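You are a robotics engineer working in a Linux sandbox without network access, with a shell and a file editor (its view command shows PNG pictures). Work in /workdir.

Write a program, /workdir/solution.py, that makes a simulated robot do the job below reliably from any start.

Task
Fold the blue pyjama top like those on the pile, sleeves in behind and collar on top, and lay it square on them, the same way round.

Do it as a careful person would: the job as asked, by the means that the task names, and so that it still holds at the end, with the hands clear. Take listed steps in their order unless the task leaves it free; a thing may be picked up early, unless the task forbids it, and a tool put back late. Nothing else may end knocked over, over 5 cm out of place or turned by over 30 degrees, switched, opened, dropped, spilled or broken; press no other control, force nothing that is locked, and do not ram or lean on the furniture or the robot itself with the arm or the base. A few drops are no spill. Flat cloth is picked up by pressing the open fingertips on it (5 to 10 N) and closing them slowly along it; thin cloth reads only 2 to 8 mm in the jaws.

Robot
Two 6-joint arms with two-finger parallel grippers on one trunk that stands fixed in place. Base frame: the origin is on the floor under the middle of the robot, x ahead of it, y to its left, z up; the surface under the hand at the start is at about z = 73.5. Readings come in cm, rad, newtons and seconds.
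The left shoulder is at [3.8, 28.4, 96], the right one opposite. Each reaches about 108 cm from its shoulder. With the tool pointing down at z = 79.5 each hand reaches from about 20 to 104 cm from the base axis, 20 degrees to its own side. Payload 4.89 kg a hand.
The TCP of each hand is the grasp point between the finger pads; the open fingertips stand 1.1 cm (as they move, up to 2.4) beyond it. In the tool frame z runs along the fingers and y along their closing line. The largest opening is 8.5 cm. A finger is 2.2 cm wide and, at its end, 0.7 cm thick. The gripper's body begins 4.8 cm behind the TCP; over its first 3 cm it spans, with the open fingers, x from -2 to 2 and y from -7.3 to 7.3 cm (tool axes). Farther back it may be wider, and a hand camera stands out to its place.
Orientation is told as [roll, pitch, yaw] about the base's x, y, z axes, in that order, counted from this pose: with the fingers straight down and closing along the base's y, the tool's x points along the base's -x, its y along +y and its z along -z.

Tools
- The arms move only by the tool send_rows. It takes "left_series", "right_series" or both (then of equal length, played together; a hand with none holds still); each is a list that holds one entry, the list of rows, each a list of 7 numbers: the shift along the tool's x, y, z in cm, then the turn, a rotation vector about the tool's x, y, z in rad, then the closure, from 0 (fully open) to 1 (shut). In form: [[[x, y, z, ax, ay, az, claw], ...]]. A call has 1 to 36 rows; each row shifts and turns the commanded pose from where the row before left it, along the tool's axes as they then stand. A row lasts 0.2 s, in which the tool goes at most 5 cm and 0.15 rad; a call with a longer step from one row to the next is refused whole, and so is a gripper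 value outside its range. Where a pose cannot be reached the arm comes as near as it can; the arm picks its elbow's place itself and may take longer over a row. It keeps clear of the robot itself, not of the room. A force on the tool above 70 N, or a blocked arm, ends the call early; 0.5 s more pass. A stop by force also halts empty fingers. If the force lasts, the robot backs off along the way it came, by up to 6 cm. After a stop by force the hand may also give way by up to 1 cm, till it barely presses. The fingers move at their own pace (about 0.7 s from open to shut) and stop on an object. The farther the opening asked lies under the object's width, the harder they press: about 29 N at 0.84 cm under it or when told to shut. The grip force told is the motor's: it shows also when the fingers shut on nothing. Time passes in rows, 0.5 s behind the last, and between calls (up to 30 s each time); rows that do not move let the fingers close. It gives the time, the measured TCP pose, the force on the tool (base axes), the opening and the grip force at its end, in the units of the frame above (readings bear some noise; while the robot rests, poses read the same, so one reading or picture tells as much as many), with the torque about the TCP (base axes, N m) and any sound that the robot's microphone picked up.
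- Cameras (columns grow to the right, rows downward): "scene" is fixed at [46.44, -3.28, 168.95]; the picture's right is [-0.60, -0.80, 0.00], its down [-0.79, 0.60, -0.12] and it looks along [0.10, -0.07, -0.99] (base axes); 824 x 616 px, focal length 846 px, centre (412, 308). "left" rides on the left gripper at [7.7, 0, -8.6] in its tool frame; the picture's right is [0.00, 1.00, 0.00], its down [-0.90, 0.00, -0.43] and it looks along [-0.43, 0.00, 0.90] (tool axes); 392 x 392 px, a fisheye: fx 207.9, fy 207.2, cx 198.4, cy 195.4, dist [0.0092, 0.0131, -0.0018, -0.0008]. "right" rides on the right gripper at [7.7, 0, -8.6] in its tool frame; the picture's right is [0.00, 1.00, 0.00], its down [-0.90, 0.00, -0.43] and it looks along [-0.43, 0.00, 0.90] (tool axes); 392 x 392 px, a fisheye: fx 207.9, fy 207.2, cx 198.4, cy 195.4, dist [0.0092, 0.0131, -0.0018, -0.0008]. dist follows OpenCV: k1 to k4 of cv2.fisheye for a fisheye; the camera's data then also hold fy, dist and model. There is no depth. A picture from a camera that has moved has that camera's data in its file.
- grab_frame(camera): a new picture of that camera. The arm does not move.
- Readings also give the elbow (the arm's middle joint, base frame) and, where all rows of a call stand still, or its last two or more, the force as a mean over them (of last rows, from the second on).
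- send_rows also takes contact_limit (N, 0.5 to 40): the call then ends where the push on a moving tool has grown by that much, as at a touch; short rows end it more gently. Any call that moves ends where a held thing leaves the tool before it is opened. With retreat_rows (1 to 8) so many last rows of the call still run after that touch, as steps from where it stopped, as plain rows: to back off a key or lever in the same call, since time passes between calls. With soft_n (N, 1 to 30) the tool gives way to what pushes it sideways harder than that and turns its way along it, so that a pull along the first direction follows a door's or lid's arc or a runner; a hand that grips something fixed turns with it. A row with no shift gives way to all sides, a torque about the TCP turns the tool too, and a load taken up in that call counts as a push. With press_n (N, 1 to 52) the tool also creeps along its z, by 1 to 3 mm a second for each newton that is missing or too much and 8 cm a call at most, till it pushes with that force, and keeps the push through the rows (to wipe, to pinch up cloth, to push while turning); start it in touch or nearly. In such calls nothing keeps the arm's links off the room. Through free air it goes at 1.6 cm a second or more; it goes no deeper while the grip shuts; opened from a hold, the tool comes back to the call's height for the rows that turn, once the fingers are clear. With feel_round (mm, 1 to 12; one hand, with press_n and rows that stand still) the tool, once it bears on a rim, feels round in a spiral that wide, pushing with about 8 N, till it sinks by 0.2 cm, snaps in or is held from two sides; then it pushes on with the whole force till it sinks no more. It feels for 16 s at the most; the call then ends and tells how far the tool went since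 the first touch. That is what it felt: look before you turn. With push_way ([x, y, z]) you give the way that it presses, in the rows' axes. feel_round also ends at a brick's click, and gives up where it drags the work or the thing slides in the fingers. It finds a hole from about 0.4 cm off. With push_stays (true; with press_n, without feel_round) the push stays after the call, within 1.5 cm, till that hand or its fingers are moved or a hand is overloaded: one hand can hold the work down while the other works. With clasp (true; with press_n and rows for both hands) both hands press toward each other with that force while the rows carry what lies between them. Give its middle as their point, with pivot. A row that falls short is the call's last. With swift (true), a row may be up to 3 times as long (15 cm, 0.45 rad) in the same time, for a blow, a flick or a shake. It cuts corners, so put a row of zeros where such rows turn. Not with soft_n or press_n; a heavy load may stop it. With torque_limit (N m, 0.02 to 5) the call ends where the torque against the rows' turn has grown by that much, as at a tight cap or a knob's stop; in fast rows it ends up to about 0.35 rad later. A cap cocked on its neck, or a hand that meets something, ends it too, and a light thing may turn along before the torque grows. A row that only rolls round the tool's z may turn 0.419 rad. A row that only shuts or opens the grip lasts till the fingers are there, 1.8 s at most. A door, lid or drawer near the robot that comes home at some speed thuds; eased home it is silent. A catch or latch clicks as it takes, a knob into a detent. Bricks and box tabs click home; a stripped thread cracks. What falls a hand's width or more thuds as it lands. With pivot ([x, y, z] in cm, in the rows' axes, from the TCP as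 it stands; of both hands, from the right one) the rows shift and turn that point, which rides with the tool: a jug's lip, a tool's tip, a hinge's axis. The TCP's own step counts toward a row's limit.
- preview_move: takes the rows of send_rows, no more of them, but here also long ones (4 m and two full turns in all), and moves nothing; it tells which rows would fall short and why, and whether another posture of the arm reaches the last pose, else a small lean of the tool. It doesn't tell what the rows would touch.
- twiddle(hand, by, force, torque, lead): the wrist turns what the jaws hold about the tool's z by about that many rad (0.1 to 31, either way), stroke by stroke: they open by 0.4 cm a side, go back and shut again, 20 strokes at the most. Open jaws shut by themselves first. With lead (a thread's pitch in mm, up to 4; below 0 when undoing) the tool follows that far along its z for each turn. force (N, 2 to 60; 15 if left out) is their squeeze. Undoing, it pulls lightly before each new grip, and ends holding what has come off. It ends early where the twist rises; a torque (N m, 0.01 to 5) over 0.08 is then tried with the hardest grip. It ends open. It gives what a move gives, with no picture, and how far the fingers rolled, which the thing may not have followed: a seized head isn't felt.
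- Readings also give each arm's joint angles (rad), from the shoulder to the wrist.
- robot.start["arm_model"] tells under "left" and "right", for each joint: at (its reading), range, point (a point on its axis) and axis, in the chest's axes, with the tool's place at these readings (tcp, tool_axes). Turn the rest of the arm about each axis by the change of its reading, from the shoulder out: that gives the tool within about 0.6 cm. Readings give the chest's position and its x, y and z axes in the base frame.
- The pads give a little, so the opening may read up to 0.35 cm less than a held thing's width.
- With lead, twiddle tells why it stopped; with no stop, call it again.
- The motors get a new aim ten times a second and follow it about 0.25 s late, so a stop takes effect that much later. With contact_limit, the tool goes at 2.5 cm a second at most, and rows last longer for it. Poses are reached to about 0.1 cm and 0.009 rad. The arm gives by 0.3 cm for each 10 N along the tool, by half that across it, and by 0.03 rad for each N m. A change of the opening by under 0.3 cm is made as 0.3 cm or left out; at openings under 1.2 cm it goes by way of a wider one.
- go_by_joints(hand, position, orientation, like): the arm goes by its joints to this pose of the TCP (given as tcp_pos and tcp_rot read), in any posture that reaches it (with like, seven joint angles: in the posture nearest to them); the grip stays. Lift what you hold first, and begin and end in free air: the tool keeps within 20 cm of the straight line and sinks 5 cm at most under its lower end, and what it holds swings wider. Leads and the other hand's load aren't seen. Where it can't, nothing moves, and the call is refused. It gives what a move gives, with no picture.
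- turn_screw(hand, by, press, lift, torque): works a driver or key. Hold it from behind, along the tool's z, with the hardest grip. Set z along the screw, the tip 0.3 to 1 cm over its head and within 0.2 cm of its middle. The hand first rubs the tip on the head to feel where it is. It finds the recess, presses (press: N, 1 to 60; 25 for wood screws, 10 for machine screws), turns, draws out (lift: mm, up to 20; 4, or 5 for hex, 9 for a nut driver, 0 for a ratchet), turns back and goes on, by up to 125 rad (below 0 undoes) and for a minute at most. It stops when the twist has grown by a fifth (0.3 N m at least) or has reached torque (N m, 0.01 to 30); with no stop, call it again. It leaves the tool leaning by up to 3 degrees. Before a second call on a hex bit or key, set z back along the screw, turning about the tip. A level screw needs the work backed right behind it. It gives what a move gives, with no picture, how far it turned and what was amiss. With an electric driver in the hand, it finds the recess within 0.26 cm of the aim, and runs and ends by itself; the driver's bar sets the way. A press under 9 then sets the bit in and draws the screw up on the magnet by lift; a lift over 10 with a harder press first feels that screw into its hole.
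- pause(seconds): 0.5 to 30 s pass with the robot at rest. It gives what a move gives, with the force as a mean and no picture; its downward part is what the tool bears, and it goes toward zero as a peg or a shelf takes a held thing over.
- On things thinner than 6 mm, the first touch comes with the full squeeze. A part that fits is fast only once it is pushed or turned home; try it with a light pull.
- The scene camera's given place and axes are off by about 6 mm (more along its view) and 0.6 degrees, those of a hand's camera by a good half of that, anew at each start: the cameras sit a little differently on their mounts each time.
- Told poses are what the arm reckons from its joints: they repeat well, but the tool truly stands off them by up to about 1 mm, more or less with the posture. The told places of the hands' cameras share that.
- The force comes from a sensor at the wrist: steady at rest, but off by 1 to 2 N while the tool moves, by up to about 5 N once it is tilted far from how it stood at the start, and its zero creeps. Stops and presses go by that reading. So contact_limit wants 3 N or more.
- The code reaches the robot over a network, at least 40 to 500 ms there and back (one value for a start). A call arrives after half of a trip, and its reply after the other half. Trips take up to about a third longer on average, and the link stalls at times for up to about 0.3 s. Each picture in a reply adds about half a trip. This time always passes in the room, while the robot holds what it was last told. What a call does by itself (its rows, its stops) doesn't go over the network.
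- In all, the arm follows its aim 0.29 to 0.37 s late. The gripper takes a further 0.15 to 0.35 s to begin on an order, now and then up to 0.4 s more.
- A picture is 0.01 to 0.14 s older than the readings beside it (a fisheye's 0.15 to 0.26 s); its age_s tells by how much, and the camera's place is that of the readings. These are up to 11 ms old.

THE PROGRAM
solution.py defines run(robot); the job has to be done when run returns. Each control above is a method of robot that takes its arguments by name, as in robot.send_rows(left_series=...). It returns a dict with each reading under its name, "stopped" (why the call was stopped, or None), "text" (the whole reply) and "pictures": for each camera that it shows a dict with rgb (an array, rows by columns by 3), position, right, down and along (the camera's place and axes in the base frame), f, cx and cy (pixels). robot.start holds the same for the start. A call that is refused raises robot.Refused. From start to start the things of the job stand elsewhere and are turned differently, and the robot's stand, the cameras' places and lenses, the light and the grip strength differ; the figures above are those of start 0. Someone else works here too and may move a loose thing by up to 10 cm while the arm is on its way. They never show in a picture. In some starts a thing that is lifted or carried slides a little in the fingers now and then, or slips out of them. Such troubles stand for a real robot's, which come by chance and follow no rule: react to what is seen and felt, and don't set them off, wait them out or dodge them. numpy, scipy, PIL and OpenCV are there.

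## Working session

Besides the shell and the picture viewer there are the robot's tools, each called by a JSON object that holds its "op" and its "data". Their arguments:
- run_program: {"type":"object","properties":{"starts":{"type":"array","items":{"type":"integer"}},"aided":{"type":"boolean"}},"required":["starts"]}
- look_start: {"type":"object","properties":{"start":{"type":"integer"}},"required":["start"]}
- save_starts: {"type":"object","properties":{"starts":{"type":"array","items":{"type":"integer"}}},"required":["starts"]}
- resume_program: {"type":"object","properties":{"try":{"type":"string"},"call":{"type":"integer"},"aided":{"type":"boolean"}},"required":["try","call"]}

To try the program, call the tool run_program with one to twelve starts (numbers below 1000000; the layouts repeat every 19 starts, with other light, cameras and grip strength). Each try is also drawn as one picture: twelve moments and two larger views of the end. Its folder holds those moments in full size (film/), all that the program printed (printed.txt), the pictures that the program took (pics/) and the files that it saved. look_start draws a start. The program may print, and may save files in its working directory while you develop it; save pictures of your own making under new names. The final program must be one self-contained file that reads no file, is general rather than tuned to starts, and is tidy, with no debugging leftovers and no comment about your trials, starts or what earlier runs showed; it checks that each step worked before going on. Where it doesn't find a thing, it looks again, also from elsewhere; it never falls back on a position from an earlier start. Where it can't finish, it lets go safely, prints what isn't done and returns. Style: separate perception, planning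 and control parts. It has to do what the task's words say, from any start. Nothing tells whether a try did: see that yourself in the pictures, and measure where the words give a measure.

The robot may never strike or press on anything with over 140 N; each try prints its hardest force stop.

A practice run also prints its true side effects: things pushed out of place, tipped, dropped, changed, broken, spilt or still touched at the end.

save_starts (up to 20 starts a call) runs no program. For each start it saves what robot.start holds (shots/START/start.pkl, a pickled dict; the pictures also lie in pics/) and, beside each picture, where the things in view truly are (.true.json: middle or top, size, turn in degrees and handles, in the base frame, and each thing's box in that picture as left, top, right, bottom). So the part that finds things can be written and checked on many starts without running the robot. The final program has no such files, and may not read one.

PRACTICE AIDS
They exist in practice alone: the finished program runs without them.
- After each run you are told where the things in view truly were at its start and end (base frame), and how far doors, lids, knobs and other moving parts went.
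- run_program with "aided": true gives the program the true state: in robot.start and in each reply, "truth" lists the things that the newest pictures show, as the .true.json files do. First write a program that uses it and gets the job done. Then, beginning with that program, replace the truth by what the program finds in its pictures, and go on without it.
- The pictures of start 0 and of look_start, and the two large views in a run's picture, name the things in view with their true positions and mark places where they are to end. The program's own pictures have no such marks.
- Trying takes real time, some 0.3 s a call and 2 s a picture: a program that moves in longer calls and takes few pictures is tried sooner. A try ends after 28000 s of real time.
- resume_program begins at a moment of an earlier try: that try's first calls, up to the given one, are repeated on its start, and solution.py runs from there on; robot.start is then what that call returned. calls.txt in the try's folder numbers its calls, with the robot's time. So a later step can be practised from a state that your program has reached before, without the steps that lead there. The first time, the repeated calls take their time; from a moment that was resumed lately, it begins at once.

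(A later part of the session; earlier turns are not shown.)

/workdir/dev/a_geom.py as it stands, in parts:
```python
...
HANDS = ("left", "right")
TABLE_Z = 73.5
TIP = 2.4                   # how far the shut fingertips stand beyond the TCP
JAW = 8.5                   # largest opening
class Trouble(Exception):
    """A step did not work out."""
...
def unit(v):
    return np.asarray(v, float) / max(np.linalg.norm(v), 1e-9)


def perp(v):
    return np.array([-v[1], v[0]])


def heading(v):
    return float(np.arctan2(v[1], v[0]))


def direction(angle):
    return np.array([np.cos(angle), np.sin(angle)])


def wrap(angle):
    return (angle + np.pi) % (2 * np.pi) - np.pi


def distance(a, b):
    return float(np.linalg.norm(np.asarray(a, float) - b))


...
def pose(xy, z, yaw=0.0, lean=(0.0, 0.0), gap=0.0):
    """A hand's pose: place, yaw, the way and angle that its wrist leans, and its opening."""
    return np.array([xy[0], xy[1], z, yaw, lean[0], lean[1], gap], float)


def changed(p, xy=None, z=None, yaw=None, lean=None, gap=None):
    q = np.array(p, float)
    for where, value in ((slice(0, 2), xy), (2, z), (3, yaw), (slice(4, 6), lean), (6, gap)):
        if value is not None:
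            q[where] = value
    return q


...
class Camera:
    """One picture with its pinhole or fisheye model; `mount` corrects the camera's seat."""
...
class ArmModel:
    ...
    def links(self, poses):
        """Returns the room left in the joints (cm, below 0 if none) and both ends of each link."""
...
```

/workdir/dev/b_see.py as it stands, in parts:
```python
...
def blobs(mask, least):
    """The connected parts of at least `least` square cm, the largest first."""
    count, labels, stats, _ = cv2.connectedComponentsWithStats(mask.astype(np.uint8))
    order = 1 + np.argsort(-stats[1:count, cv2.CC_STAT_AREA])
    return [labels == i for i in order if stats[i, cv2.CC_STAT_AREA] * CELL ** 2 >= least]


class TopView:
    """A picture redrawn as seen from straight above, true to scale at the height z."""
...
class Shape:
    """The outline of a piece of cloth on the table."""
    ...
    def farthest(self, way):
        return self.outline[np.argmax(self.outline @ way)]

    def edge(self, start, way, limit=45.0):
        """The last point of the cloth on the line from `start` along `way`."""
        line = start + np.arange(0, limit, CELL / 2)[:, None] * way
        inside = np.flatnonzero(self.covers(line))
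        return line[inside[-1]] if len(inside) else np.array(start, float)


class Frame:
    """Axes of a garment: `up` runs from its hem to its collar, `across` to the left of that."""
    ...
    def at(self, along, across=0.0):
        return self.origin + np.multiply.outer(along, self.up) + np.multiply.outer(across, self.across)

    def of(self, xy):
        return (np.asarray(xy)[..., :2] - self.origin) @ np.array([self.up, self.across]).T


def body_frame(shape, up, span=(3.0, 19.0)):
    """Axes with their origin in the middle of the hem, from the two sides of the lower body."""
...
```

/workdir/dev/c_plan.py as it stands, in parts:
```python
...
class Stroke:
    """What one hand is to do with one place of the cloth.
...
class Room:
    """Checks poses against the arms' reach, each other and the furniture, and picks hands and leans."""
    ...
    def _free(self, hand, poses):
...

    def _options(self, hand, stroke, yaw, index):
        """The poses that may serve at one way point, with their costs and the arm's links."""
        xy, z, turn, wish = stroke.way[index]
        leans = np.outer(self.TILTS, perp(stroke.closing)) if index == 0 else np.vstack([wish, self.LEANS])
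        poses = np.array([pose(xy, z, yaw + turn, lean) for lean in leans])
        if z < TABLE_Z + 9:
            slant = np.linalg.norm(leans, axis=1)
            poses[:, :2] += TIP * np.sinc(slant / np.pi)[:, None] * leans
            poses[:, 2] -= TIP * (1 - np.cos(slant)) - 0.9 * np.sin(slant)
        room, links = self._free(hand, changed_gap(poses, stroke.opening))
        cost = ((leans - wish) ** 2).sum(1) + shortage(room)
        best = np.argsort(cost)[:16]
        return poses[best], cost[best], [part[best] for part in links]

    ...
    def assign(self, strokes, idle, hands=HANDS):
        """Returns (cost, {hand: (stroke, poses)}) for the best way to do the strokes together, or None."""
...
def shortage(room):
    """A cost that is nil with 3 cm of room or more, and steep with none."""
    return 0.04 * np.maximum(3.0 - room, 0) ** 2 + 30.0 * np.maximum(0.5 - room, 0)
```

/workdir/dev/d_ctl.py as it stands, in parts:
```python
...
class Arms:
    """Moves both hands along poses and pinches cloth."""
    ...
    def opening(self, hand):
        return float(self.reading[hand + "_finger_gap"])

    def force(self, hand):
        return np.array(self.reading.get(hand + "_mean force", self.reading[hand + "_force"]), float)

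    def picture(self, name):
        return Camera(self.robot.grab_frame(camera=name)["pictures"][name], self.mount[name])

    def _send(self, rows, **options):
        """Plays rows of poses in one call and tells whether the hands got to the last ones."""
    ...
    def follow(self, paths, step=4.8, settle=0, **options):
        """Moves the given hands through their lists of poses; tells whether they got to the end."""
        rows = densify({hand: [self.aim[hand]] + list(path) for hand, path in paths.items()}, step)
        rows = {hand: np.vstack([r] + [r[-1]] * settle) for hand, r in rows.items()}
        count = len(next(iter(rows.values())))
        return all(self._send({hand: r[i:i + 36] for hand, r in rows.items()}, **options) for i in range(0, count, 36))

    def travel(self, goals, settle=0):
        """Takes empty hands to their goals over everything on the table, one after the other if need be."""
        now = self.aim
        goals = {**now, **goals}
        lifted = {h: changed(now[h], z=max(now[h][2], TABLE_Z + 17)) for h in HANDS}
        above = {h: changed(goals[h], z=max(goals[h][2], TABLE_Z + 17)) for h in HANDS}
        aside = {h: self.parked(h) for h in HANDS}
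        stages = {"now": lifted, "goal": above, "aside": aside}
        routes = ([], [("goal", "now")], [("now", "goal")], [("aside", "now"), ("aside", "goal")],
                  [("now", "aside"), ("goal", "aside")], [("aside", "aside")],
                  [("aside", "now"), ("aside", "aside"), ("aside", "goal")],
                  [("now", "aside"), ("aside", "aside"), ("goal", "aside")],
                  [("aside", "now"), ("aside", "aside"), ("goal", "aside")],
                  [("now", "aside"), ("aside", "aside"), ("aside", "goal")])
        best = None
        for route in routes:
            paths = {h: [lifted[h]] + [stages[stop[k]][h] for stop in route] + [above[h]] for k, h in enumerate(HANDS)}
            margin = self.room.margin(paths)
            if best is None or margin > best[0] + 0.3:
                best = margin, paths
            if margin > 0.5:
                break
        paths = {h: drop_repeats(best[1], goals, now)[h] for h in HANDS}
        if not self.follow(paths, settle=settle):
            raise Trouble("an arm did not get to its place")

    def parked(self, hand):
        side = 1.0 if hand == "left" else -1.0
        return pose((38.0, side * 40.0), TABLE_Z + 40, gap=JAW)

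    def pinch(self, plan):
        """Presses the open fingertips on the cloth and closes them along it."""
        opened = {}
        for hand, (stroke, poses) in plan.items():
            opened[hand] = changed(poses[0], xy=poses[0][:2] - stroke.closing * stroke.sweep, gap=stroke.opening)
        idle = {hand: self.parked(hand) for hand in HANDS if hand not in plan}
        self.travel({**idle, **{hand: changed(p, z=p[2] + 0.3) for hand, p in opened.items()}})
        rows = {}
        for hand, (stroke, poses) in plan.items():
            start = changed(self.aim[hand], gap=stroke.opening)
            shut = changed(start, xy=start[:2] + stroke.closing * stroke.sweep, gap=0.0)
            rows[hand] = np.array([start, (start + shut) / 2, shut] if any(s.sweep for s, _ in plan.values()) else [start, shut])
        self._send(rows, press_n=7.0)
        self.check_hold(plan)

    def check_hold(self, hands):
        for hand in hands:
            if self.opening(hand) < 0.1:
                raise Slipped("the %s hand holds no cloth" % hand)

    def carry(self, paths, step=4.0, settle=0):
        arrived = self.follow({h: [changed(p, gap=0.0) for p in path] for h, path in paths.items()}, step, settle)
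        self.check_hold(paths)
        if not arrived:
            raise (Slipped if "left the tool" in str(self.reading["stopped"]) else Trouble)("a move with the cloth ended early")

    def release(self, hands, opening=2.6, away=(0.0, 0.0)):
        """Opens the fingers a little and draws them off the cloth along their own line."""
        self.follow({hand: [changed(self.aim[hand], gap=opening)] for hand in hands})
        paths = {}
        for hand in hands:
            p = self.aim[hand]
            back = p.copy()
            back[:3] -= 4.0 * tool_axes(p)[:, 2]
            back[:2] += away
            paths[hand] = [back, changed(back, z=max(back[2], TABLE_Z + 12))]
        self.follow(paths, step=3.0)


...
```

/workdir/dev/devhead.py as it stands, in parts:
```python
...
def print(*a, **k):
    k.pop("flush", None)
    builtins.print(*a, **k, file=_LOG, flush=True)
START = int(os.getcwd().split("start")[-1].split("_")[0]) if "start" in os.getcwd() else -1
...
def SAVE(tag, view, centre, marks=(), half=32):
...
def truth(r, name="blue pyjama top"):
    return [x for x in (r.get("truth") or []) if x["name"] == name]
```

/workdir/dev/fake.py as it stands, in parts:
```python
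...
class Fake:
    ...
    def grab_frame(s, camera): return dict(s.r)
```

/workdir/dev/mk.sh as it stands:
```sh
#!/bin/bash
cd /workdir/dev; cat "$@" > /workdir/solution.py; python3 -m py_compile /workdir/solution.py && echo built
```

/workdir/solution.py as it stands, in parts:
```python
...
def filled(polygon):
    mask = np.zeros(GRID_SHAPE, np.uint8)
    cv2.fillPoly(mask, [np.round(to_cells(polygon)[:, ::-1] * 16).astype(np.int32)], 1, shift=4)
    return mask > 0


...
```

```bash
cd /workdir; for s in 13 9 11 16 2 3 1; do echo == $s; grep -B1 "press_n" runs/009_start$s/log.txt | grep -v "^--" | sed 's/  */ /g; s/{.press_n.: 7.0}/P/' | cut -c1-200; done
```

```text
== 13
 mv t=5.9 w=14 n=15 | l [55.35 3.05 76.69 -1.57 0. 0.3 ] g3.61 F[-0.2, -1.1, 0.1] | r [ 44.13 -10.71 76.5 1. 0. 0. ] g3.67 F[-0.2, 0.8, -0.2] 
 mv t=12.0 w=101 n=2 P | l [55.36 2.75 76.31 -1.57 -0. 0.3 ] g0.59 F[-0.6, -0.2, 7.4] | r [ 44.23 -10.66 76.15 1. -0. -0. ] g0.4 F[-1.8, -0.8, 8.4] 
 mv t=36.1 w=315 n=14 | l [61.89 1.12 76.67 -1.46 0. 0. ] g3.19 F[-0.2, -0.9, -0.2] | r [ 64.54 -25.16 76.52 -1.46 -0. 0. ] g3.19 F[0.4, -0.2, 0.2] 
 mv t=38.4 w=340 n=2 P | l [61.92 1.13 76.15 -1.46 0. 0.01] g0.24 F[-1.4, 0.7, 7.0] | r [ 64.63 -25.14 76.13 -1.46 -0. 0. ] g0.35 F[-0.5, 0.3, 8.0] 
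 mv t=59.9 w=474 n=15 | l [30.78 -2.53 76.8 -1.57 -0. 0. ] g3.19 F[0.0, -0.6, 0.0] | r [ 30.84 -26.87 76.68 -1.57 0.01 0.15] g3.19 F[0.6, 0.0, 0.1] 
 mv t=62.5 w=499 n=2 P | l [30.78 -2.51 76.11 -1.57 -0. 0.01] g0.2 F[-1.3, -0.5, 5.9] | r [ 30.79 -26.85 76.25 -1.57 0. 0.15] g0.2 F[-0.6, 0.3, 6.5] 
 mv t=82.3 w=589 n=19 | l [ 30.68 -30.45 76.64 -0.01 -0. -0. ] g3.19 F[-0.7, -0.1, 0.2] | r [ 55.61 -34.67 76.65 -0. 0.15 -0. ] g3.23 F[-0.4, -0.2, 0.6] 
 mv t=84.4 w=606 n=3 P | l [ 30.72 -28.92 76.38 -0.01 -0. -0. ] g0.0 F[-0.7, -0.6, -0.6] | r [ 55.53 -33.04 76.39 -0. 0.15 -0. ] g0.4 F[-0.2, -1.9, 2.3] 
== 9
 mv t=5.6 w=13 n=15 | l [53.25 -0.06 76.71 1.52 0.02 0.3 ] g3.57 F[1.6, -0.1, 0.5] | r [ 41.32 -13.01 76.48 0.95 0. 0. ] g3.69 F[0.5, 0.5, 0.1] 
 mv t=11.6 w=94 n=2 P | l [53.21 -0.21 76.36 1.52 0.02 0.3 ] g0.49 F[-0.3, 1.0, 7.6] | r [ 41.39 -13.01 76.16 0.94 0. 0. ] g0.42 F[-0.1, -0.5, 6.1] 
 mv t=32.6 w=290 n=15 | l [57.85 1.85 76.5 -1.49 0. -0. ] g3.19 F[-0.3, 0.3, -0.2] | r [ 60.03 -24.56 76.56 -1.49 -0.01 0. ] g3.15 F[0.6, 1.6, 1.1] 
 mv t=35.1 w=314 n=2 P | l [57.9 1.88 76.12 -1.49 -0. 0. ] g0.34 F[-0.1, 0.2, 8.6] | r [ 60. -24.56 76.25 -1.49 -0.01 0. ] g0.23 F[-0.7, 0.5, 5.8] 
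 mv t=55.8 w=442 n=15 | l [28.31 0.96 76.59 1.52 0. -0. ] g3.15 F[0.4, 0.2, -0.4] | r [ 26.72 -26.48 76.63 1.52 0.02 0.31] g3.15 F[-0.1, 0.0, 1.9] 
 mv t=57.8 w=462 n=2 P | l [28.34 0.94 76.21 1.51 0. 0. ] g0.19 F[0.1, 0.9, 8.1] | r [ 26.69 -26.6 76.32 1.51 0.01 0.3 ] g0.0 F[1.3, -0.3, 3.7] 
== 11
 mv t=5.0 w=11 n=15 | l [57.33 -4.11 76.71 1.55 0. 0.3 ] g3.65 F[0.0, -0.4, 0.9] | r [ 46.08 -18.18 76.56 0.99 0. -0. ] g3.65 F[0.1, 0.4, -0.3] 
 mv t=11.3 w=100 n=2 P | l [57.29 -4.33 76.28 1.55 0. 0.3 ] g0.3 F[-0.2, 0.1, 7.3] | r [ 46.12 -18.22 76.15 0.99 -0. -0. ] g0.53 F[-0.6, 0.2, 6.3] 
 mv t=37.0 w=361 n=15 | l [67.68 1.46 76.67 -1.46 0. -0. ] g3.23 F[-0.2, 0.5, 0.2] | r [ 70.15 -25.33 76.47 -1.47 0. 0. ] g3.15 F[0.3, 0.5, -0.2] 
 mv t=39.7 w=389 n=2 P | l [67.69 1.49 76.14 -1.46 0. -0. ] g0.19 F[-1.3, 0.8, 6.8] | r [ 70.18 -25.32 76.11 -1.47 0. 0. ] g0.23 F[-1.4, 0.1, 6.4] 
 mv t=62.5 w=512 n=15 | l [34.67 -2.76 76.49 -1.55 0.01 -0. ] g3.23 F[0.0, 0.3, 0.4] | r [ 35.09 -28.02 76.5 -1.55 0. -0. ] g3.15 F[0.0, 0.5, 0.0] 
 mv t=65.2 w=536 n=2 P | l [34.63 -2.79 76.12 -1.55 0.01 -0. ] g0.19 F[-0.8, 1.7, 7.6] | r [ 35.06 -27.98 76.15 -1.55 0. -0. ] g0.19 F[-0.6, 0.7, 4.5] 
 mv t=86.3 w=617 n=19 | l [ 35.52 -30.63 76.45 0. 0. -0. ] g3.15 F[-0.2, 0.5, 0.4] | r [ 61.01 -35.2 76.43 -0. 0. -0.01] g3.15 F[-0.1, 0.3, 0.6] 
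 mv t=88.7 w=635 n=3 P | l [ 35.5 -29.01 76.11 0. 0. -0. ] g0.19 F[0.0, -0.1, 2.6] | r [ 61.03 -33.58 76.27 0.01 0. -0. ] g0.27 F[0.0, 0.0, 0.5] 
 mv t=104.8 w=696 n=13 | l [35.24 0.12 76.5 -0. 0. -0. ] g3.23 F[0.0, 0.1, 0.5] | r [61.44 5.17 76.5 0. 0. 0. ] g3.23 F[0.4, 0.1, -0.4] 
 mv t=107.2 w=709 n=3 P | l [35.29 -1.46 76.27 -0. 0. 0. ] g0.19 F[-0.4, 1.1, 0.3] | r [61.42 3.53 76.24 0. 0. -0. ] g0.23 F[0.3, 0.8, 0.5] 
 mv t=124.5 w=758 n=15 | l [32.37 -6.66 76.71 -1.59 -0. -0. ] g3.19 F[0.2, 0.8, 0.3] | r [ 32.1 -23.27 76.9 1.55 0. 0. ] g3.15 F[0.7, 0.5, -0.6] 
 mv t=126.9 w=770 n=3 P | l [33.99 -6.73 76.5 -1.59 -0. -0. ] g0.19 F[-1.3, 0.1, 2.1] | r [ 33.7 -23.27 76.69 1.55 0.01 0. ] g0.0 F[-0.1, 0.3, -0.4] 
== 16
 mv t=3.5 w=8 n=11 | l [62.21 -9.13 76.67 0.95 0.17 0.25] g3.65 F[-0.9, 0.0, 0.4] | r [ 44.87 -12.86 76.55 0.38 0. 0. ] g3.68 F[0.0, -0.5, 0.4] 
 mv t=5.6 w=34 n=2 P | l [62.07 -9.25 76.4 0.95 0.17 0.25] g0.48 F[-0.8, -0.7, 6.6] | r [ 44.84 -12.92 76.17 0.38 0. 0. ] g0.35 F[-0.7, -1.0, 7.7] 
 mv t=27.8 w=238 n=15 | l [62.16 -3.42 76.51 -1.51 0. -0. ] g3.2 F[0.3, -0.1, -0.2] | r [ 63.32 -29.58 76.54 -1.52 0. -0.01] g3.17 F[0.1, 0.2, -0.3] 
 mv t=30.3 w=269 n=2 P | l [62.18 -3.39 76.14 -1.51 -0. -0. ] g0.38 F[-0.3, -0.6, 6.1] | r [ 63.35 -29.66 76.16 -1.52 0. -0. ] g0.26 F[-1.5, -0.2, 7.1] 
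 mv t=51.0 w=394 n=15 | l [32. -8.58 76.6 -1.6 0. -0. ] g3.17 F[-0.4, 0.1, 0.1] | r [ 30.23 -28.2 76.67 1.54 0.01 0.15] g3.23 F[0.4, 0.1, -0.2] 
 mv t=53.0 w=419 n=2 P | l [32.02 -8.55 76.2 -1.6 0. -0. ] g0.19 F[-0.1, 0.2, 4.1] | r [ 30.32 -28.24 76.21 1.54 0. 0.15] g0.19 F[-0.6, -0.4, 4.7] 
 mv t=71.8 w=527 n=20 | l [ 31.55 -34.33 76.55 0.01 -0. -0. ] g3.17 F[0.2, -0.3, 0.0] | r [ 56.42 -35.88 76.63 0.01 0.15 0. ] g3.2 F[-0.1, -0.2, 0.5] 
 mv t=73.7 w=547 n=3 P | l [ 31.57 -32.68 76.32 0. -0. 0. ] g0.19 F[0.1, 0.0, 0.4] | r [ 56.38 -34.24 76.41 0.01 0.15 0. ] g0.38 F[-0.3, 0.9, 7.7] 
 mv t=90.3 w=616 n=16 | l [65.08 -8.04 76.39 0.01 -0. 0. ] g3.23 F[0.3, 0.1, -0.1] | r [31.39 -6.23 76.42 0.01 -0. 0. ] g3.23 F[-0.4, -0.1, 0.2] 
 mv t=92.2 w=632 n=3 P | r [31.38 -7.79 76.23 0.01 -0. 0. ] g0.32 F[0.4, 0.3, 0.7] | l [65.1 -9.62 76.17 0.01 -0. -0. ] g0.35 F[0.0, 1.7, 2.8] 
 mv t=107.0 w=690 n=16 | l [66.33 -9.09 77.06 -1.47 -0. 0. ] g3.17 F[-0.5, -0.4, 0.0] | r [ 67.56 -25.62 76.82 1.66 0. 0. ] g3.2 F[0.1, 0.1, 0.0] 
 mv t=108.9 w=700 n=3 P | l [64.76 -9.23 76.75 -1.47 -0. 0. ] g0.0 F[0.7, -0.2, -0.4] | r [ 65.99 -25.82 76.19 1.66 -0.01 0. ] g0.32 F[0.2, -0.1, 4.3] 
== 2
 mv t=5.2 w=11 n=14 | l [55.56 4.28 76.68 1.42 0.05 0.3 ] g3.6 F[-0.1, 0.5, -0.5] | r [41.76 -7.46 76.49 0.85 -0. 0. ] g3.56 F[-0.1, -0.3, 0.1] 
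 mv t=11.4 w=108 n=2 P | l [55.51 4.05 76.31 1.42 0.04 0.3 ] g0.63 F[0.6, 0.7, 6.6] | r [41.85 -7.45 76.13 0.85 -0. 0. ] g0.43 F[-1.0, 1.1, 7.3] 
 mv t=35.0 w=309 n=15 | l [62.47 1.76 76.69 -1.55 0. 0.01] g3.2 F[0.6, 0.2, 0.1] | r [ 62.87 -24.76 76.45 -1.55 0. -0. ] g3.23 F[0.1, -0.1, 0.0] 
 mv t=41.1 w=376 n=2 P | l [62.5 1.74 76.1 -1.55 -0. 0.01] g0.43 F[0.1, 0.6, 6.8] | r [ 62.8 -24.71 76.11 -1.55 0. -0. ] g0.4 F[-0.1, 0.2, 7.0] 
 mv t=67.9 w=539 n=15 | l [32.55 -2.03 76.48 1.56 -0. -0. ] g3.17 F[0.5, -0.3, 0.1] | r [ 31.61 -27.09 76.61 1.57 0.01 0.01] g3.23 F[0.0, 0.1, -0.1] 
 mv t=70.6 w=558 n=2 P | l [32.61 -2.07 76.17 1.56 -0. -0. ] g0.26 F[-0.7, 1.0, 7.1] | r [ 31.68 -27.07 76.13 1.56 0. 0. ] g0.2 F[-0.4, 0.1, 6.6] 
 mv t=91.1 w=643 n=19 | l [ 30.53 -28.98 76.48 -0.02 -0. -0. ] g3.17 F[-0.1, 0.0, 0.1] | r [ 56.18 -34.59 76.57 -0.02 0. 0.01] g3.17 F[0.8, 0.1, 0.0] 
 mv t=92.7 w=660 n=3 P | l [ 30.59 -27.37 76.25 -0.02 -0. -0. ] g0.36 F[-0.5, -0.4, 1.4] | r [ 56.22 -32.98 76.32 -0.02 0. 0.01] g0.26 F[0.7, 0.1, -0.1] 
 mv t=108.5 w=727 n=13 | l [56.63 4.37 76.46 -0.03 0. -0.01] g3.23 F[0.4, 0.5, 0.0] | r [30.9 -1.45 76.67 -0.03 0. -0. ] g3.17 F[0.5, 0.2, 0.0] 
 mv t=111.2 w=744 n=3 P | r [30.91 -3.11 76.34 -0.03 0. -0. ] g0.59 F[0.6, 0.4, 2.1] | l [56.6 2.76 76.23 -0.02 -0.01 -0. ] g0.33 F[1.0, 0.5, 9.4] 
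 mv t=128.1 w=803 n=17 | l [ 69.17 -10.25 76.72 -1.62 -0. -0. ] g3.2 F[0.3, 0.1, 0.0] | r [ 67.27 -25.39 76.93 1.52 -0. 0. ] g3.2 F[0.4, 0.0, -0.2] 
 mv t=130.4 w=817 n=3 P | l [ 67.52 -10.19 76.17 -1.62 0. -0. ] g0.49 F[0.6, 0.9, 5.6] | r [ 65.66 -25.24 76.66 1.52 -0. 0. ] g0.2 F[1.0, -0.1, 0.6] 
 mv t=150.3 w=884 n=15 | l [ 38.1 40.02 113.5 0. -0. -0. ] g8.51 F[0.6, -0.2, -0.4] | r [ 46.56 -16.53 77.44 1.52 0. -0.01] g5.05 F[0.4, 0.4, -0.3] 
 mv t=153.5 w=908 n=2 P | r [ 46.6 -16.48 76.5 1.52 0. -0.01] g0.49 F[-0.7, -0.1, 7.8] 
== 3
 mv t=4.3 w=7 n=14 | l [55.11 -5.55 76.71 -1.44 -0.04 0.29] g3.65 F[1.2, -0.7, -1.1] | r [ 45.42 -21.14 76.58 1.14 0. 0. ] g3.59 F[0.3, 0.0, 0.3] 
 mv t=7.6 w=43 n=2 P | l [55.18 -5.86 76.3 -1.44 -0.04 0.3 ] g0.4 F[0.7, 0.5, 8.1] | r [ 45.44 -21.09 76.13 1.14 -0. 0. ] g0.4 F[-1.0, 0.0, 8.7] 
 mv t=30.8 w=254 n=15 | l [62.24 -4.11 76.39 -1.51 0. -0. ] g3.15 F[0.0, 0.3, 0.2] | r [ 63.97 -30.28 76.48 -1.51 0. 0. ] g3.25 F[-0.5, -0.2, 0.8] 
 mv t=33.2 w=279 n=2 P | l [62.26 -4.11 76.12 -1.51 0. -0. ] g0.36 F[-0.7, 0.6, 7.0] | r [ 63.9 -30.3 76.16 -1.51 0. -0. ] g0.25 F[-1.6, -0.1, 7.4] 
 mv t=54.2 w=400 n=15 | l [31.38 -7.05 76.53 1.56 -0. -0. ] g3.19 F[0.2, -0.2, 0.4] | r [ 31.42 -31.81 76.66 1.56 0. 0.15] g3.19 F[-1.2, 0.8, -0.1] 
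 mv t=56.4 w=428 n=2 P | l [31.43 -7.07 76.14 1.56 -0. -0. ] g0.29 F[0.0, 0.8, 6.8] | r [ 31.5 -31.82 76.22 1.56 -0. 0.15] g0.25 F[-0.8, 0.0, 4.9] 
== 1
 mv t=4.8 w=11 n=14 | l [ 57.74 -14.59 76.66 1.43 0.05 0.3 ] g3.64 F[-0.4, 0.1, 0.2] | r [ 44.72 -26.58 76.56 0.86 0.01 -0. ] g3.6 F[1.0, -0.1, 0.0] 
 mv t=7.6 w=49 n=2 P | l [ 57.69 -14.83 76.35 1.43 0.04 0.3 ] g0.4 F[-0.5, 0.2, 7.6] | r [ 44.79 -26.58 76.17 0.86 0. 0. ] g0.4 F[-0.9, -0.2, 6.7] 
 mv t=32.5 w=285 n=15 | l [62.49 -3.02 76.54 -1.51 0. 0. ] g3.24 F[0.3, 0.0, 0.5] | r [ 63.89 -29.36 76.51 -1.51 0. 0.01] g3.24 F[0.6, 0.5, 0.6] 
 mv t=38.7 w=347 n=2 P | l [62.53 -3.04 76.17 -1.51 -0. 0. ] g0.32 F[-0.7, 0.6, 6.8] | r [ 63.88 -29.25 76.1 -1.51 -0. 0. ] g0.48 F[-0.4, 0.8, 7.4] 
 mv t=61.1 w=491 n=15 | l [33.19 -6.64 76.54 1.55 0. -0. ] g3.17 F[0.5, 0.4, 0.4] | r [ 32.93 -31.4 76.58 1.56 0. 0.15] g3.17 F[0.9, -0.5, 0.0] 
 mv t=63.3 w=511 n=2 P | l [33.26 -6.64 76.26 1.55 0. 0. ] g0.32 F[-0.4, -0.1, 6.8] | r [ 32.92 -31.38 76.28 1.56 0. 0.15] g0.2 F[-0.6, -0.6, 7.6] 
```

```bash
cd /workdir/dev; cp e6.py old/; python3 - <<'E'
import re
s=open('c_plan.py').read()
s=s.replace('''    def _options(self, hand, stroke, yaw, index):
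        """The poses that may serve at one way point, with their costs and the arm's links."""
        xy, z, turn, wish = stroke.way[index]
        leans = np.outer(self.TILTS, perp(stroke.closing)) if index == 0 else np.vstack([wish, self.LEANS])
''','''    def eased(self, hand, wish):
        """The pose itself, or the one with the nearest lean that leaves the arm room."""
        poses = np.array([wish] + [changed(wish, lean=lean) for lean in self.LEANS])
        return poses[np.argmin(((poses - wish) ** 2).sum(1) + shortage(self._free(hand, poses)[0]))]

    def _options(self, hand, stroke, yaw, index):
        """The poses that may serve at one way point, with their costs and the arm's links."""
        xy, z, turn, wish = stroke.way[index]
        leans = np.vstack([wish, self.LEANS])
        if index == 0:
            leans = np.outer(self.TILTS, perp(stroke.closing)) + (wish @ stroke.closing) * stroke.closing
''')
open('c_plan.py','w').write(s)
s=open('d_ctl.py').read()
s=s.replace('''        lifted = {h: changed(now[h], z=max(now[h][2], TABLE_Z + 17)) for h in HANDS}
        above = {h: changed(goals[h], z=max(goals[h][2], TABLE_Z + 17)) for h in HANDS}
''','''        lifted, above = ({h: self.room.eased(h, changed(p[h], z=max(p[h][2], TABLE_Z + 15))) for h in HANDS}
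                         for p in (now, goals))
''')
a=s.index('    def pinch(self, plan):'); b=s.index('    def check_hold')
s=s[:a]+'''    def pinch(self, plan, idle):
        """Presses the open fingertips on the cloth and closes them along it; an empty hand tries farther in."""
        opened = {hand: changed(poses[0], xy=poses[0][:2] - stroke.closing * stroke.sweep, gap=stroke.opening)
                  for hand, (stroke, poses) in plan.items()}
        self.travel({**idle, **opened})
        empty = list(plan)
        for attempt in range(3):
            self._send({hand: np.array([self.aim[hand]]) for hand in empty}, press_n=7.0)
            rows = {}
            for hand in empty:
                stroke, start = plan[hand][0], self.aim[hand]
                shut = changed(start, xy=start[:2] + stroke.closing * stroke.sweep, gap=0.0)
                rows[hand] = np.array([start + (shut - start) * k for k in ((0.5, 1.0) if stroke.sweep else (0.0, 1.0))])
            self._send(rows, press_n=7.0)
            empty = [hand for hand in empty if self.opening(hand) < 0.1]
            if not empty or attempt == 2:
                break
            for hand in empty:
                opened[hand][:2] += 0.7 * plan[hand][0].closing
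            self.follow({h: [changed(self.aim[h], z=self.aim[h][2] + 2), changed(opened[h], z=opened[h][2] + 2),
                             changed(opened[h], z=opened[h][2] + 1.9), opened[h]] for h in empty})
        self.check_hold(plan)

'''+s[b:]
s=s.replace('''            paths[hand] = [back, changed(back, z=max(back[2], TABLE_Z + 12))]
''','''            paths[hand] = [back]
''')
open('d_ctl.py','w').write(s)
E
cat > e7.py <<'E'

NEAR = {0: 39, 1: 29, 2: 29, 3: 29, 4: 24, 5: 34, 6: 19, 7: 29, 9: 24, 10: 19, 11: 34, 12: 39, 13: 29, 14: 19, 16: 29, 17: 39}
LEFT = {0: 34, 1: 24, 2: 34, 3: 24, 5: 29, 6: 34, 7: 14, 9: 29, 10: 34, 11: 29, 12: 34, 13: 34, 14: 34, 16: 24}
PILE = {13: (50.5, -65.3, -4), 2: (49.4, -60.1, 23), 6: (39.9, -67, 2), 14: (41.6, -55.1, 21), 9: (56.1, -63.2, -18), 11: (63.2, -69.3, 1), 5: (53.1, -62, 3), 3: (50.8, -61, 2), 1: (45.9, -68.9, -9), 16: (53.2, -64.1, -14)}
X, Y = np.array([1.0, 0]), np.array([0, 1.0])
Z0 = np.zeros(2)
G = TABLE_Z + TIP


def arc(p, q, z0, z1, lean, k=0.8, n=4, hmin=2.5, spread=Z0):
    r = distance(p, q) / 2
    return [((p + q) / 2 + (p - q) / 2 * np.cos(t) + spread * min(1, 2 * t / np.pi), z0 + (z1 - z0) * t / np.pi + max(k * r, hmin) * np.sin(t), 0.0, unit(q - p) * lean * t / np.pi)
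            for t in np.linspace(0, np.pi, n + 1)[1:]]


class Exp:
    def __init__(s, robot):
        s.robot = robot
        s.room = Room(robot.start)
        s.A = Arms(robot, s.room)
        s.near, s.left = NEAR[START % 19], LEFT[START % 19]
        s.pile = PILE[START % 19]
        s.room.boxes.append(((s.near + 43, s.left - 36, 0), (s.near + 68, s.left, 78)))
        s.idle = {h: s.A.parked(h) for h in HANDS}

    def look(s, c, tag, h=40, z=TABLE_Z + 0.3):
        s.A.travel(dict(right=pose((c[0] + 3, c[1]), TABLE_Z + h, gap=JAW), left=s.idle["left"]), settle=2)
        r = s.robot.grab_frame(camera="right")
        v = TopView(Camera(r["pictures"]["right"]), z)
        sh = min((Shape(b) for b in blobs(v.cloth, 100)), key=lambda b: distance(b.centre, c))
        t = truth(r)
        print("VIEW", tag, "area %.0f" % sh.area, [{k: x[k] for k in ("own_corners", "neck", "top_z", "lies_open", "corners")} for x in t])
        s.v, s.c, s.tag = v, c, tag
        SAVE(tag, v, c)
        return sh

    def do(s, strokes, hands=HANDS, stretch=False, marks=(), opening=2.6, peek=()):
        SAVE(s.tag, s.v, s.c, [k.spot for k in strokes] + list(marks)) if hasattr(s, "v") else None
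        t0 = time.process_time()
        f = s.room.assign(strokes, s.idle, hands)
        if f is None:
            raise Trouble("no plan")
        print("PLAN cost %.2f cpu %.1f" % (f[0], time.process_time() - t0))
        plan = f[1]
        s.A.pinch(plan, s.idle)
        paths = {h: p[1:] for h, (_, p) in plan.items()}
        if stretch:
            s.A.carry({h: p[:stretch] for h, p in paths.items()}, step=4.8)
            d = unit((s.A.aim["left"] - s.A.aim["right"])[:2]); more = 0
            while True:
                pull = (s.A.force("right") - s.A.force("left"))[:2] @ d / 2
                if pull > 2.2 or more > 11:
                    break
                e = 2.6 if pull < 1 else 1.3
                more += e
                s.A.carry({h: [changed(s.A.aim[h], xy=s.A.aim[h][:2] + sg * d * e / 2)] for h, sg in zip(HANDS, (1, -1))})
            print("STRETCH", more, pull)
            paths = {h: [changed(q, xy=q[:2] + sg * d * more / 2) for q in paths[h][stretch:]] for h, sg in zip(HANDS, (1, -1))}
        done = 0
        for k in peek:
            k = k % (len(paths["right"]) + 1)
            s.A.carry({h: p[done:k] for h, p in paths.items()}, step=3.0); done = k
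            cv2.imwrite("k_%d.png" % k, s.A.picture("left").rgb[..., ::-1])
        if done < len(next(iter(paths.values()))):
            s.A.carry({h: p[done:] for h, p in paths.items()})
        s.A.release(plan, opening)


def lay(spots, closings, width, drop, end, way, turn_to=Y, opening=3.2, leans=(Z0, Z0), sweeps=(0, 0), travel=None, zend=G + 0.8, endlean=0.5, drag=0):
    a, b = spots
    m0, d0 = (a + b) / 2, unit(a - b)
    turn = wrap(heading(turn_to) - heading(d0))
    travel = travel or drop
    start = end - way * travel
    out = []
    for k, sg in enumerate((1, -1)):
        o = sg * turn_to * width / 2
        half = sg * direction(heading(d0) + turn / 2) * (distance(a, b) + width) / 4
        t = turn if width < 33 else wrap(2 * (heading(X) - heading(closings[k]))) / 2
        w = [(spots[k] + closings[k] * sweeps[k] + way * 2, G + 8, 0, leans[k]),
             ((m0 + start) / 2 + half + way * 4, G + drop * 0.7, t / 2, Z0),
             (start - way * 1 + o, G + drop + 3, t, Z0),
             (start + way * 3 + o, G + drop - 3, t, Z0),
             (end - way * travel * 0.5 + o, G + drop * 0.42, t, way * endlean * 0.6),
             (end - way * 5 + o, zend + 2.0, t, way * endlean),
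             (end + o, zend, t, way * endlean)]
        out.append(Stroke(spots[k], closings[k], w, opening, leans[k], sweeps[k]))
    return out


def run(robot):
    E = Exp(robot)
    near, y0 = E.near, max(E.left - 51, -24.0)
    V = VARIANTS[START]
    print("VARIANT", V)
    t = truth(robot.start)[0]
    cl, cr = np.array(t["own_corners"][2][:2]), np.array(t["own_corners"][3][:2])
    F = Frame(cl, direction(heading(cl - cr) - 0.64))
    pl, pr = F.at(-1.6, 0.9), cr + 2.0 * F.up - 1.0 * F.across
    E.do(lay((pl, pr), (F.up, direction(heading(F.up) + 1.0 + np.pi / 2)), 35, 33, np.array([near + 8, y0]), -X, opening=3.6, leans=(F.across * 0.3, Z0), endlean=0), stretch=3)
    c = np.array([near + 22, y0])
    sh = E.look(c, "1")
    fr, w = body_frame(sh, -X, (3, 15))
    cs = [sh.farthest(unit(-fr.up - sg * fr.across)) for sg in (1, -1)]
    d = unit(cs[0] - cs[1]); u = perp(d)
    spots = [cs[0] - d * 1.7 + u * 0.9, cs[1] + d * 1.7 + u * 0.9]
    print("HEM", cs, w)
    E.do(lay(spots, (u, u), 27.0, 40, np.array([near + 1.5, y0]), -X, travel=41, leans=(-u * 0.08, -u * 0.08), sweeps=(1.6, 1.6)))
    fr = None
    for sg, tag in ((-1, "2"), (1, "3")):
        sh = E.look(c, tag)
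        if fr is None:
            fr, w = body_frame(sh, X)
            L = fr.of(sh.points)[:, 0].max()
            print("BODY", fr.origin, fr.up, w, L)
        out = sg * fr.across
        loc = fr.of(sh.outline)
        e1 = sh.edge(fr.at(3.0), out)
        up_part = sh.outline[loc[:, 0] > L - 18]
        tip = up_part[np.argmax(up_part @ unit(out + 0.3 * fr.up))]
        e2 = sh.edge(fr.at(fr.of(tip)[0] - 1.0), out)
        strokes = []
        for e in (e1, e2):
            p = e - out * 1.0
            inner = p - out * 1.6
            tt, ss = fr.of(inner)
            q = fr.at(tt, sg * (2 * 9.5 + 0.2) - ss)
            strokes.append(Stroke(p, -out, arc(inner, q, G + 0.3, G + 0.9, V["lean"]), sweep=1.6, lean=out * 0.08))
        E.do(strokes)
    sh = E.look(c, "4")
    fr, w = body_frame(sh, X, (3, 34))
    L = fr.of(sh.points)[:, 0].max()
    print("STRIP", fr.origin, fr.up, w, L)
    strokes = []
    way = -fr.up if V["half"] == "collar" else fr.up
    fold = L - 21.5
    for sg in (1, -1):
        e = sh.edge(fr.at(L / 2, sg * (w / 2 - 2.0)), -way)
        p = e + way * 1.0
        inner = p + way * 1.6
        tt, ss = fr.of(inner)
        q = fr.at(2 * fold - tt + (way @ fr.up) * -0.5, ss)
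        strokes.append(Stroke(p, way, arc(inner, q, G + 0.5, G + 1.8, V["lean"], k=V["k"], n=6, spread=sg * fr.across * 0.4), sweep=1.6, depth=0.3, lean=-way * 0.15))
    E.do(strokes)
    c = fr.at(fold + (-11 if V["half"] == "collar" else 11))
    E.idle["left"] = pose((40, 10), 98, np.pi / 2, (0, 1.25), JAW)
    sh = E.look(c, "5", h=30, z=TABLE_Z + 1.2)
    P = Frame(E.pile[:2], direction(np.radians(E.pile[2])))
    H = G + 4.2
    inward = way
    e = sh.edge(sh.centre, -inward)
    p = e + inward * V["inset"]
    end = P.at(-11.45 + V["inset"])
    turn = wrap(heading(P.up) - heading(inward))
    if V["half"] == "collar":
        turn = turn - 2 * np.pi if turn > 0 else turn
    else:
        turn -= np.pi
    LN, D, lo = V["endlean"], V["drag"], V["low"]
    if V["carry"] == "hang":
        z = H if D < 5 else G + 1
        w_ = [(p + inward * 3, G + 10, 0, Z0), (p + inward * 14, G + 25, 0, Z0), ((p + P.at(12)) / 2, H + 24, turn / 2, Z0), (P.at(11 + D), H + 23, turn, Z0),
              (P.at(8 + D), z + 17, turn, Z0), (P.at(-1 + D), z + 9, turn, -P.up * LN * 0.7), (P.at(-7 + D), H + lo + 1.5, turn, -P.up * LN), (end, H + lo, turn, -P.up * LN)]
        peek = (2, 4, 6, 8)
    elif V["carry"] == "semi":
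        a, b = p + inward * 2, P.at(14)
        w_ = [(p, G + 8, 0, -inward * 0.3), (a, G + 15, 0, -inward * 0.3)]
        cen = (a + b) / 2; r = distance(a, b) / 2; d = unit(a - b)
        for f in (0.25, 0.5, 0.75, 1.0):
            hd = direction(heading(-inward) + turn * f)
            w_.append((cen + d * r * np.cos(np.pi * f) + X * 12 * np.sin(np.pi * f), G + 15, turn * f, hd * 0.3))
        w_ += [(P.at(6), H + 5, turn, -P.up * LN), (end + P.up * 6, H + lo + 0.5, turn, -P.up * LN), (end, H + lo, turn, -P.up * LN)]
        peek = (2, 6, 7, 9)
    else:
        a, b = p - inward * 10, P.at(18)
        cen = (a + b) / 2; r = distance(a, b) / 2; d = unit(a - b)
        w_ = [(p - inward * 4, G + 2, 0, -inward * 0.5), (a, G + 2.5, 0, -inward * 0.6)]
        for f in (0.2, 0.4, 0.6, 0.8, 1.0):
            hd = direction(heading(-inward) + turn * f)
            w_.append((cen + d * r * np.cos(np.pi * f) + X * 14 * np.sin(np.pi * f), G + 2.5 + 7.5 * max(0, 2 * f - 1), turn * f, hd * 0.4))
        w_ += [(P.at(7), H + 5, turn, -P.up * LN), (end + P.up * 8, H + lo + 0.5, turn, -P.up * LN), (end, H + lo, turn, -P.up * LN)]
        peek = (4, 7, 8, 10)
    E.do([Stroke(p, inward, w_, opening=V["open"], depth=0.3)], hands=("right",), opening=3.0, peek=peek)
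    E.look(P.origin, "6", h=30, z=TABLE_Z + 5.5)
    cv2.imwrite("k_end.png", E.A.picture("left").rgb[..., ::-1])
    SAVE("6", E.v, P.origin, [P.at(np.array([-1, -1, 1, 1]) * 11.45, np.array([-1, 1, 1, -1]) * 9.45)])


def var(**k):
    return {**dict(lean=0.6, k=0.95, half="collar", carry="hang", drag=0, inset=1.3, open=4.5, endlean=0.7, low=1.3), **k}


VARIANTS = {13: var(), 32: var(drag=12), 2: var(carry="slide"), 21: var(carry="semi"), 3: var(carry="slide", endlean=1.0, k=0.85), 22: var(carry="semi", endlean=1.0, lean=0.9),
            51: var(half="hem"), 70: var(half="hem", drag=12), 5: var(half="hem", drag=6, endlean=1.0), 16: var(half="hem", drag=12, endlean=0.3, low=2.5), 9: var(drag=6, endlean=1.0, lean=0.3),
            1: var(half="hem", drag=3, inset=0.5, open=3.5)}
E
./mk.sh a_geom.py devhead.py b_see.py c_plan.py d_ctl.py e7.py; cat t3.py fake.py
```

```text
built
import os,sys,json
from fake import Fake
os.makedirs('/tmp/x_start13',exist_ok=True); os.chdir('/tmp/x_start13'); open('log.txt','w')
exec(open('/workdir/solution.py').read())
T=np.array([(0,15),(24.5,14.7),(23,18),(30.5,22.5),(36.5,14.5),(41,5.3),(40,0)]); T=np.vstack([T,T[-2::-1]*[1,-1]])
def look(s,c,tag,h=40,z=0):
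    s.A.travel(dict(right=pose((c[0] + 3, c[1]), TABLE_Z + h, gap=JAW), left=s.A.parked("left")), settle=2)
    y=-15.0 if START % 19 not in (1, 3, 16) else -20.0; n=s.near
    rect=lambda a,b:np.array([(a,9.5),(b,9.5),(b,-9.5),(a,-9.5)])
    f,P={'1':(Frame((n+38,y),-X),T),'2':(Frame((n+42,y),-X),T),'5':(Frame((n+1,y),X),rect(0,41)),'6':(Frame(c,X),rect(-11,11))}.get(tag,(Frame((n+1,y),X),T))
    print('VIEW',tag); s.tag=tag
    return Shape(filled(f.at(P[:,0],P[:,1])))
Exp.look=look; SAVE=lambda *a,**k:None
for START in VARIANTS:
    r=Fake(START); r.start['truth']=json.load(open(f'/workdir/shots/{START}/pics/000_scene.true.json'))['things']
    try: run(r)
    except AttributeError as e: builtins.print(START,'ok',r.t, e)
    except Trouble as e: builtins.print(START,'FAIL',e,open('log.txt').read().split('VIEW')[-1][:3])
"""Kinematic stand-in for the robot: checks rows and replays a drawn top view."""
import pickle, numpy as np
from scipy.spatial.transform import Rotation
class Fake:
    class Refused(Exception): pass
    def __init__(s, start):
        s.start=pickle.load(open(f'/workdir/shots/{start}/start.pkl','rb')); s.r=dict(s.start); s.t=0
        s.P={h:np.array(s.r[h+'_tcp_pos']) for h in('left','right')}
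        s.R={h:Rotation.from_euler('xyz',s.r[h+'_tcp_rot']).as_matrix()@np.diag([-1.,1,-1]) for h in s.P}
    def send_rows(s, **k):
        for h in s.P:
            for row in k.get(h+'_series',[[]])[0]:
                assert np.linalg.norm(row[:3])<=5 and np.linalg.norm(row[3:6])<=0.15 and 0<=row[6]<=1,row
                s.P[h]=s.P[h]+s.R[h]@row[:3]; s.R[h]=s.R[h]@Rotation.from_rotvec(row[3:6]).as_matrix(); s.r[h+'_finger_gap']=round(max(0.4,8.5*(1-row[6])),2)
            s.r[h+'_tcp_pos']=list(s.P[h]); s.r[h+'_tcp_rot']=list(Rotation.from_matrix(s.R[h]@np.diag([-1.,1,-1])).as_euler('xyz'))
        n=max(len(k.get(h+'_series',[[]])[0]) for h in s.P); assert 0<n<=36
        s.t+=0.2*n+0.7; s.r['time']=s.t
        return dict(s.r)
    def grab_frame(s, camera): return dict(s.r)
```

```bash
cd /workdir/dev; cat > t3.py <<'E'
import os,sys,json
from fake import Fake
os.makedirs('/tmp/x_start13',exist_ok=True); os.chdir('/tmp/x_start13'); open('log.txt','w')
exec(open('/workdir/solution.py').read())
T=np.array([(0,15),(24.5,14.7),(23,18),(30.5,22.5),(36.5,14.5),(41,5.3),(40,0)]); T=np.vstack([T,T[-2::-1]*[1,-1]])
def look(s,c,tag,h=40,z=0):
    s.A.travel(dict(right=pose((c[0] + 3, c[1]), TABLE_Z + h, gap=JAW), left=s.idle["left"]), settle=2)
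    y=max(s.left - 51, -24.0); n=s.near
    rect=lambda a,b:np.array([(a,9.5),(b,9.5),(b,-9.5),(a,-9.5)])
    f,P={'1':(Frame((n+36,y),-X),T),'4':(Frame((n-1,y),X),rect(0,41)),'5':(Frame(c,X),rect(-11,11))}.get(tag,(Frame((n-1,y),X),T))
    print('VIEW',tag); s.tag=tag
    return Shape(filled(f.at(P[:,0],P[:,1])))
Exp.look=look; SAVE=lambda *a,**k:None
for START in VARIANTS:
    r=Fake(START%19); r.start['truth']=json.load(open(f'/workdir/shots/{START%19}/pics/000_scene.true.json'))['things']
    try: run(r)
    except AttributeError as e: builtins.print(START,'ok',r.t, e)
    except Trouble as e: builtins.print(START,'FAIL',e,open('log.txt').read().split('VIEW')[-1][:3])
E
time python3 t3.py; grep PLAN /tmp/x_start13/log.txt | awk '{printf "%s ", $3}'
```

```text
13 FAIL no plan  5

32 FAIL no plan  5

2 FAIL no plan  5

21 FAIL no plan  5

3 FAIL no plan  5

22 FAIL no plan  5

51 FAIL no plan  5

70 FAIL no plan  5

5 FAIL no plan  5

16 FAIL no plan  5

9 FAIL no plan  5

1 FAIL no plan  5

0.06 0.79 0.23 0.16 0.66 0.06 0.79 0.23 0.16 0.66 0.06 0.79 0.23 0.16 0.66 0.06 0.79 0.23 0.16 0.66 0.18 1.40 0.40 0.24 1.43 0.18 1.40 0.81 0.65 2.58 0.06 0.79 0.23 0.16 0.22 0.06 0.79 0.23 0.16 0.22 0.18 1.03 0.19 0.16 0.46 0.18 1.40 0.40 0.24 0.96 0.15 1.65 0.55 0.04 0.88 0.18 1.40 0.40 0.24 0.96 
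real	0m55.309s
user	0m48.796s
sys	0m6.506s
```

```bash
cd /workdir/dev; cat > t4.py <<'E'
import os,sys,json
from fake import Fake
os.chdir('/tmp/x_start13')
exec(open('/workdir/solution.py').read())
r=Fake(13); R=Room(r.start)
for p in [pose((40, 10), 98, np.pi / 2, (0, 1.25), JAW),pose((40, 5), 98, 1.8-np.pi, (-0.3, 1.0), JAW),pose((40, 5), 98, -1.3, (-0.2, 0.7), JAW), pose((40, 10), 98, 1.8, (-0.3, 1.2), JAW)]:
    builtins.print(R._free('left',p[None])[0])
E
python3 t4.py
```

```text
[-1.23]
[3.26]
[9.8]
[-1.15]
```

```bash
cd /workdir/dev; sed -i 's/pose((40, 10), 98, np.pi \/ 2, (0, 1.25), JAW)/pose((42, 5), 95, -1.4, (-0.1, 0.35), JAW)/' e7.py; ./mk.sh a_geom.py devhead.py b_see.py c_plan.py d_ctl.py e7.py; python3 t3.py; grep PLAN /tmp/x_start13/log.txt | awk '{printf "%s ", $3}'
```

```text
built
13 ok 111.30000000000001 'Exp' object has no attribute 'v'
32 ok 112.30000000000001 'Exp' object has no attribute 'v'
2 ok 109.69999999999999 'Exp' object has no attribute 'v'
21 ok 109.5 'Exp' object has no attribute 'v'
3 ok 112.10000000000001 'Exp' object has no attribute 'v'
22 ok 111.50000000000001 'Exp' object has no attribute 'v'
51 ok 111.10000000000001 'Exp' object has no attribute 'v'
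70 ok 112.10000000000001 'Exp' object has no attribute 'v'
5 ok 112.30000000000003 'Exp' object has no attribute 'v'
16 ok 113.70000000000002 'Exp' object has no attribute 'v'
9 ok 113.70000000000002 'Exp' object has no attribute 'v'
1 ok 113.30000000000003 'Exp' object has no attribute 'v'
0.06 0.79 0.23 0.16 0.66 0.22 0.06 0.79 0.23 0.16 0.66 0.22 0.06 0.79 0.23 0.16 0.66 0.31 0.06 0.79 0.23 0.16 0.66 0.21 0.18 1.40 0.40 0.24 1.43 0.81 0.18 1.40 0.81 0.65 2.58 0.67 0.06 0.79 0.23 0.16 0.22 0.22 0.06 0.79 0.23 0.16 0.22 0.22 0.18 1.03 0.19 0.16 0.46 0.56 0.18 1.40 0.40 0.24 0.96 0.04 0.15 1.65 0.55 0.04 0.88 0.54 0.18 1.40 0.40 0.24 0.96 0.23 
```

```bash
cd /workdir/dev; sed -i 's/pose((42, 5), 95, -1.4, (-0.1, 0.35), JAW)/pose((40, 3), 92, -1.3, (-0.2, 0.85), JAW)/' e7.py; ./mk.sh a_geom.py devhead.py b_see.py c_plan.py d_ctl.py e7.py; python3 t3.py | cut -c1-12 | tr '\n' ';'
```

```text
built
13 ok 111.30;32 ok 112.30;2 ok 109.699;21 ok 109.5 ;3 ok 112.100;22 ok 111.50;51 ok 111.10;70 ok 112.10;5 ok 112.300;16 ok 113.70;9 ok 113.700;1 ok 113.300;
```

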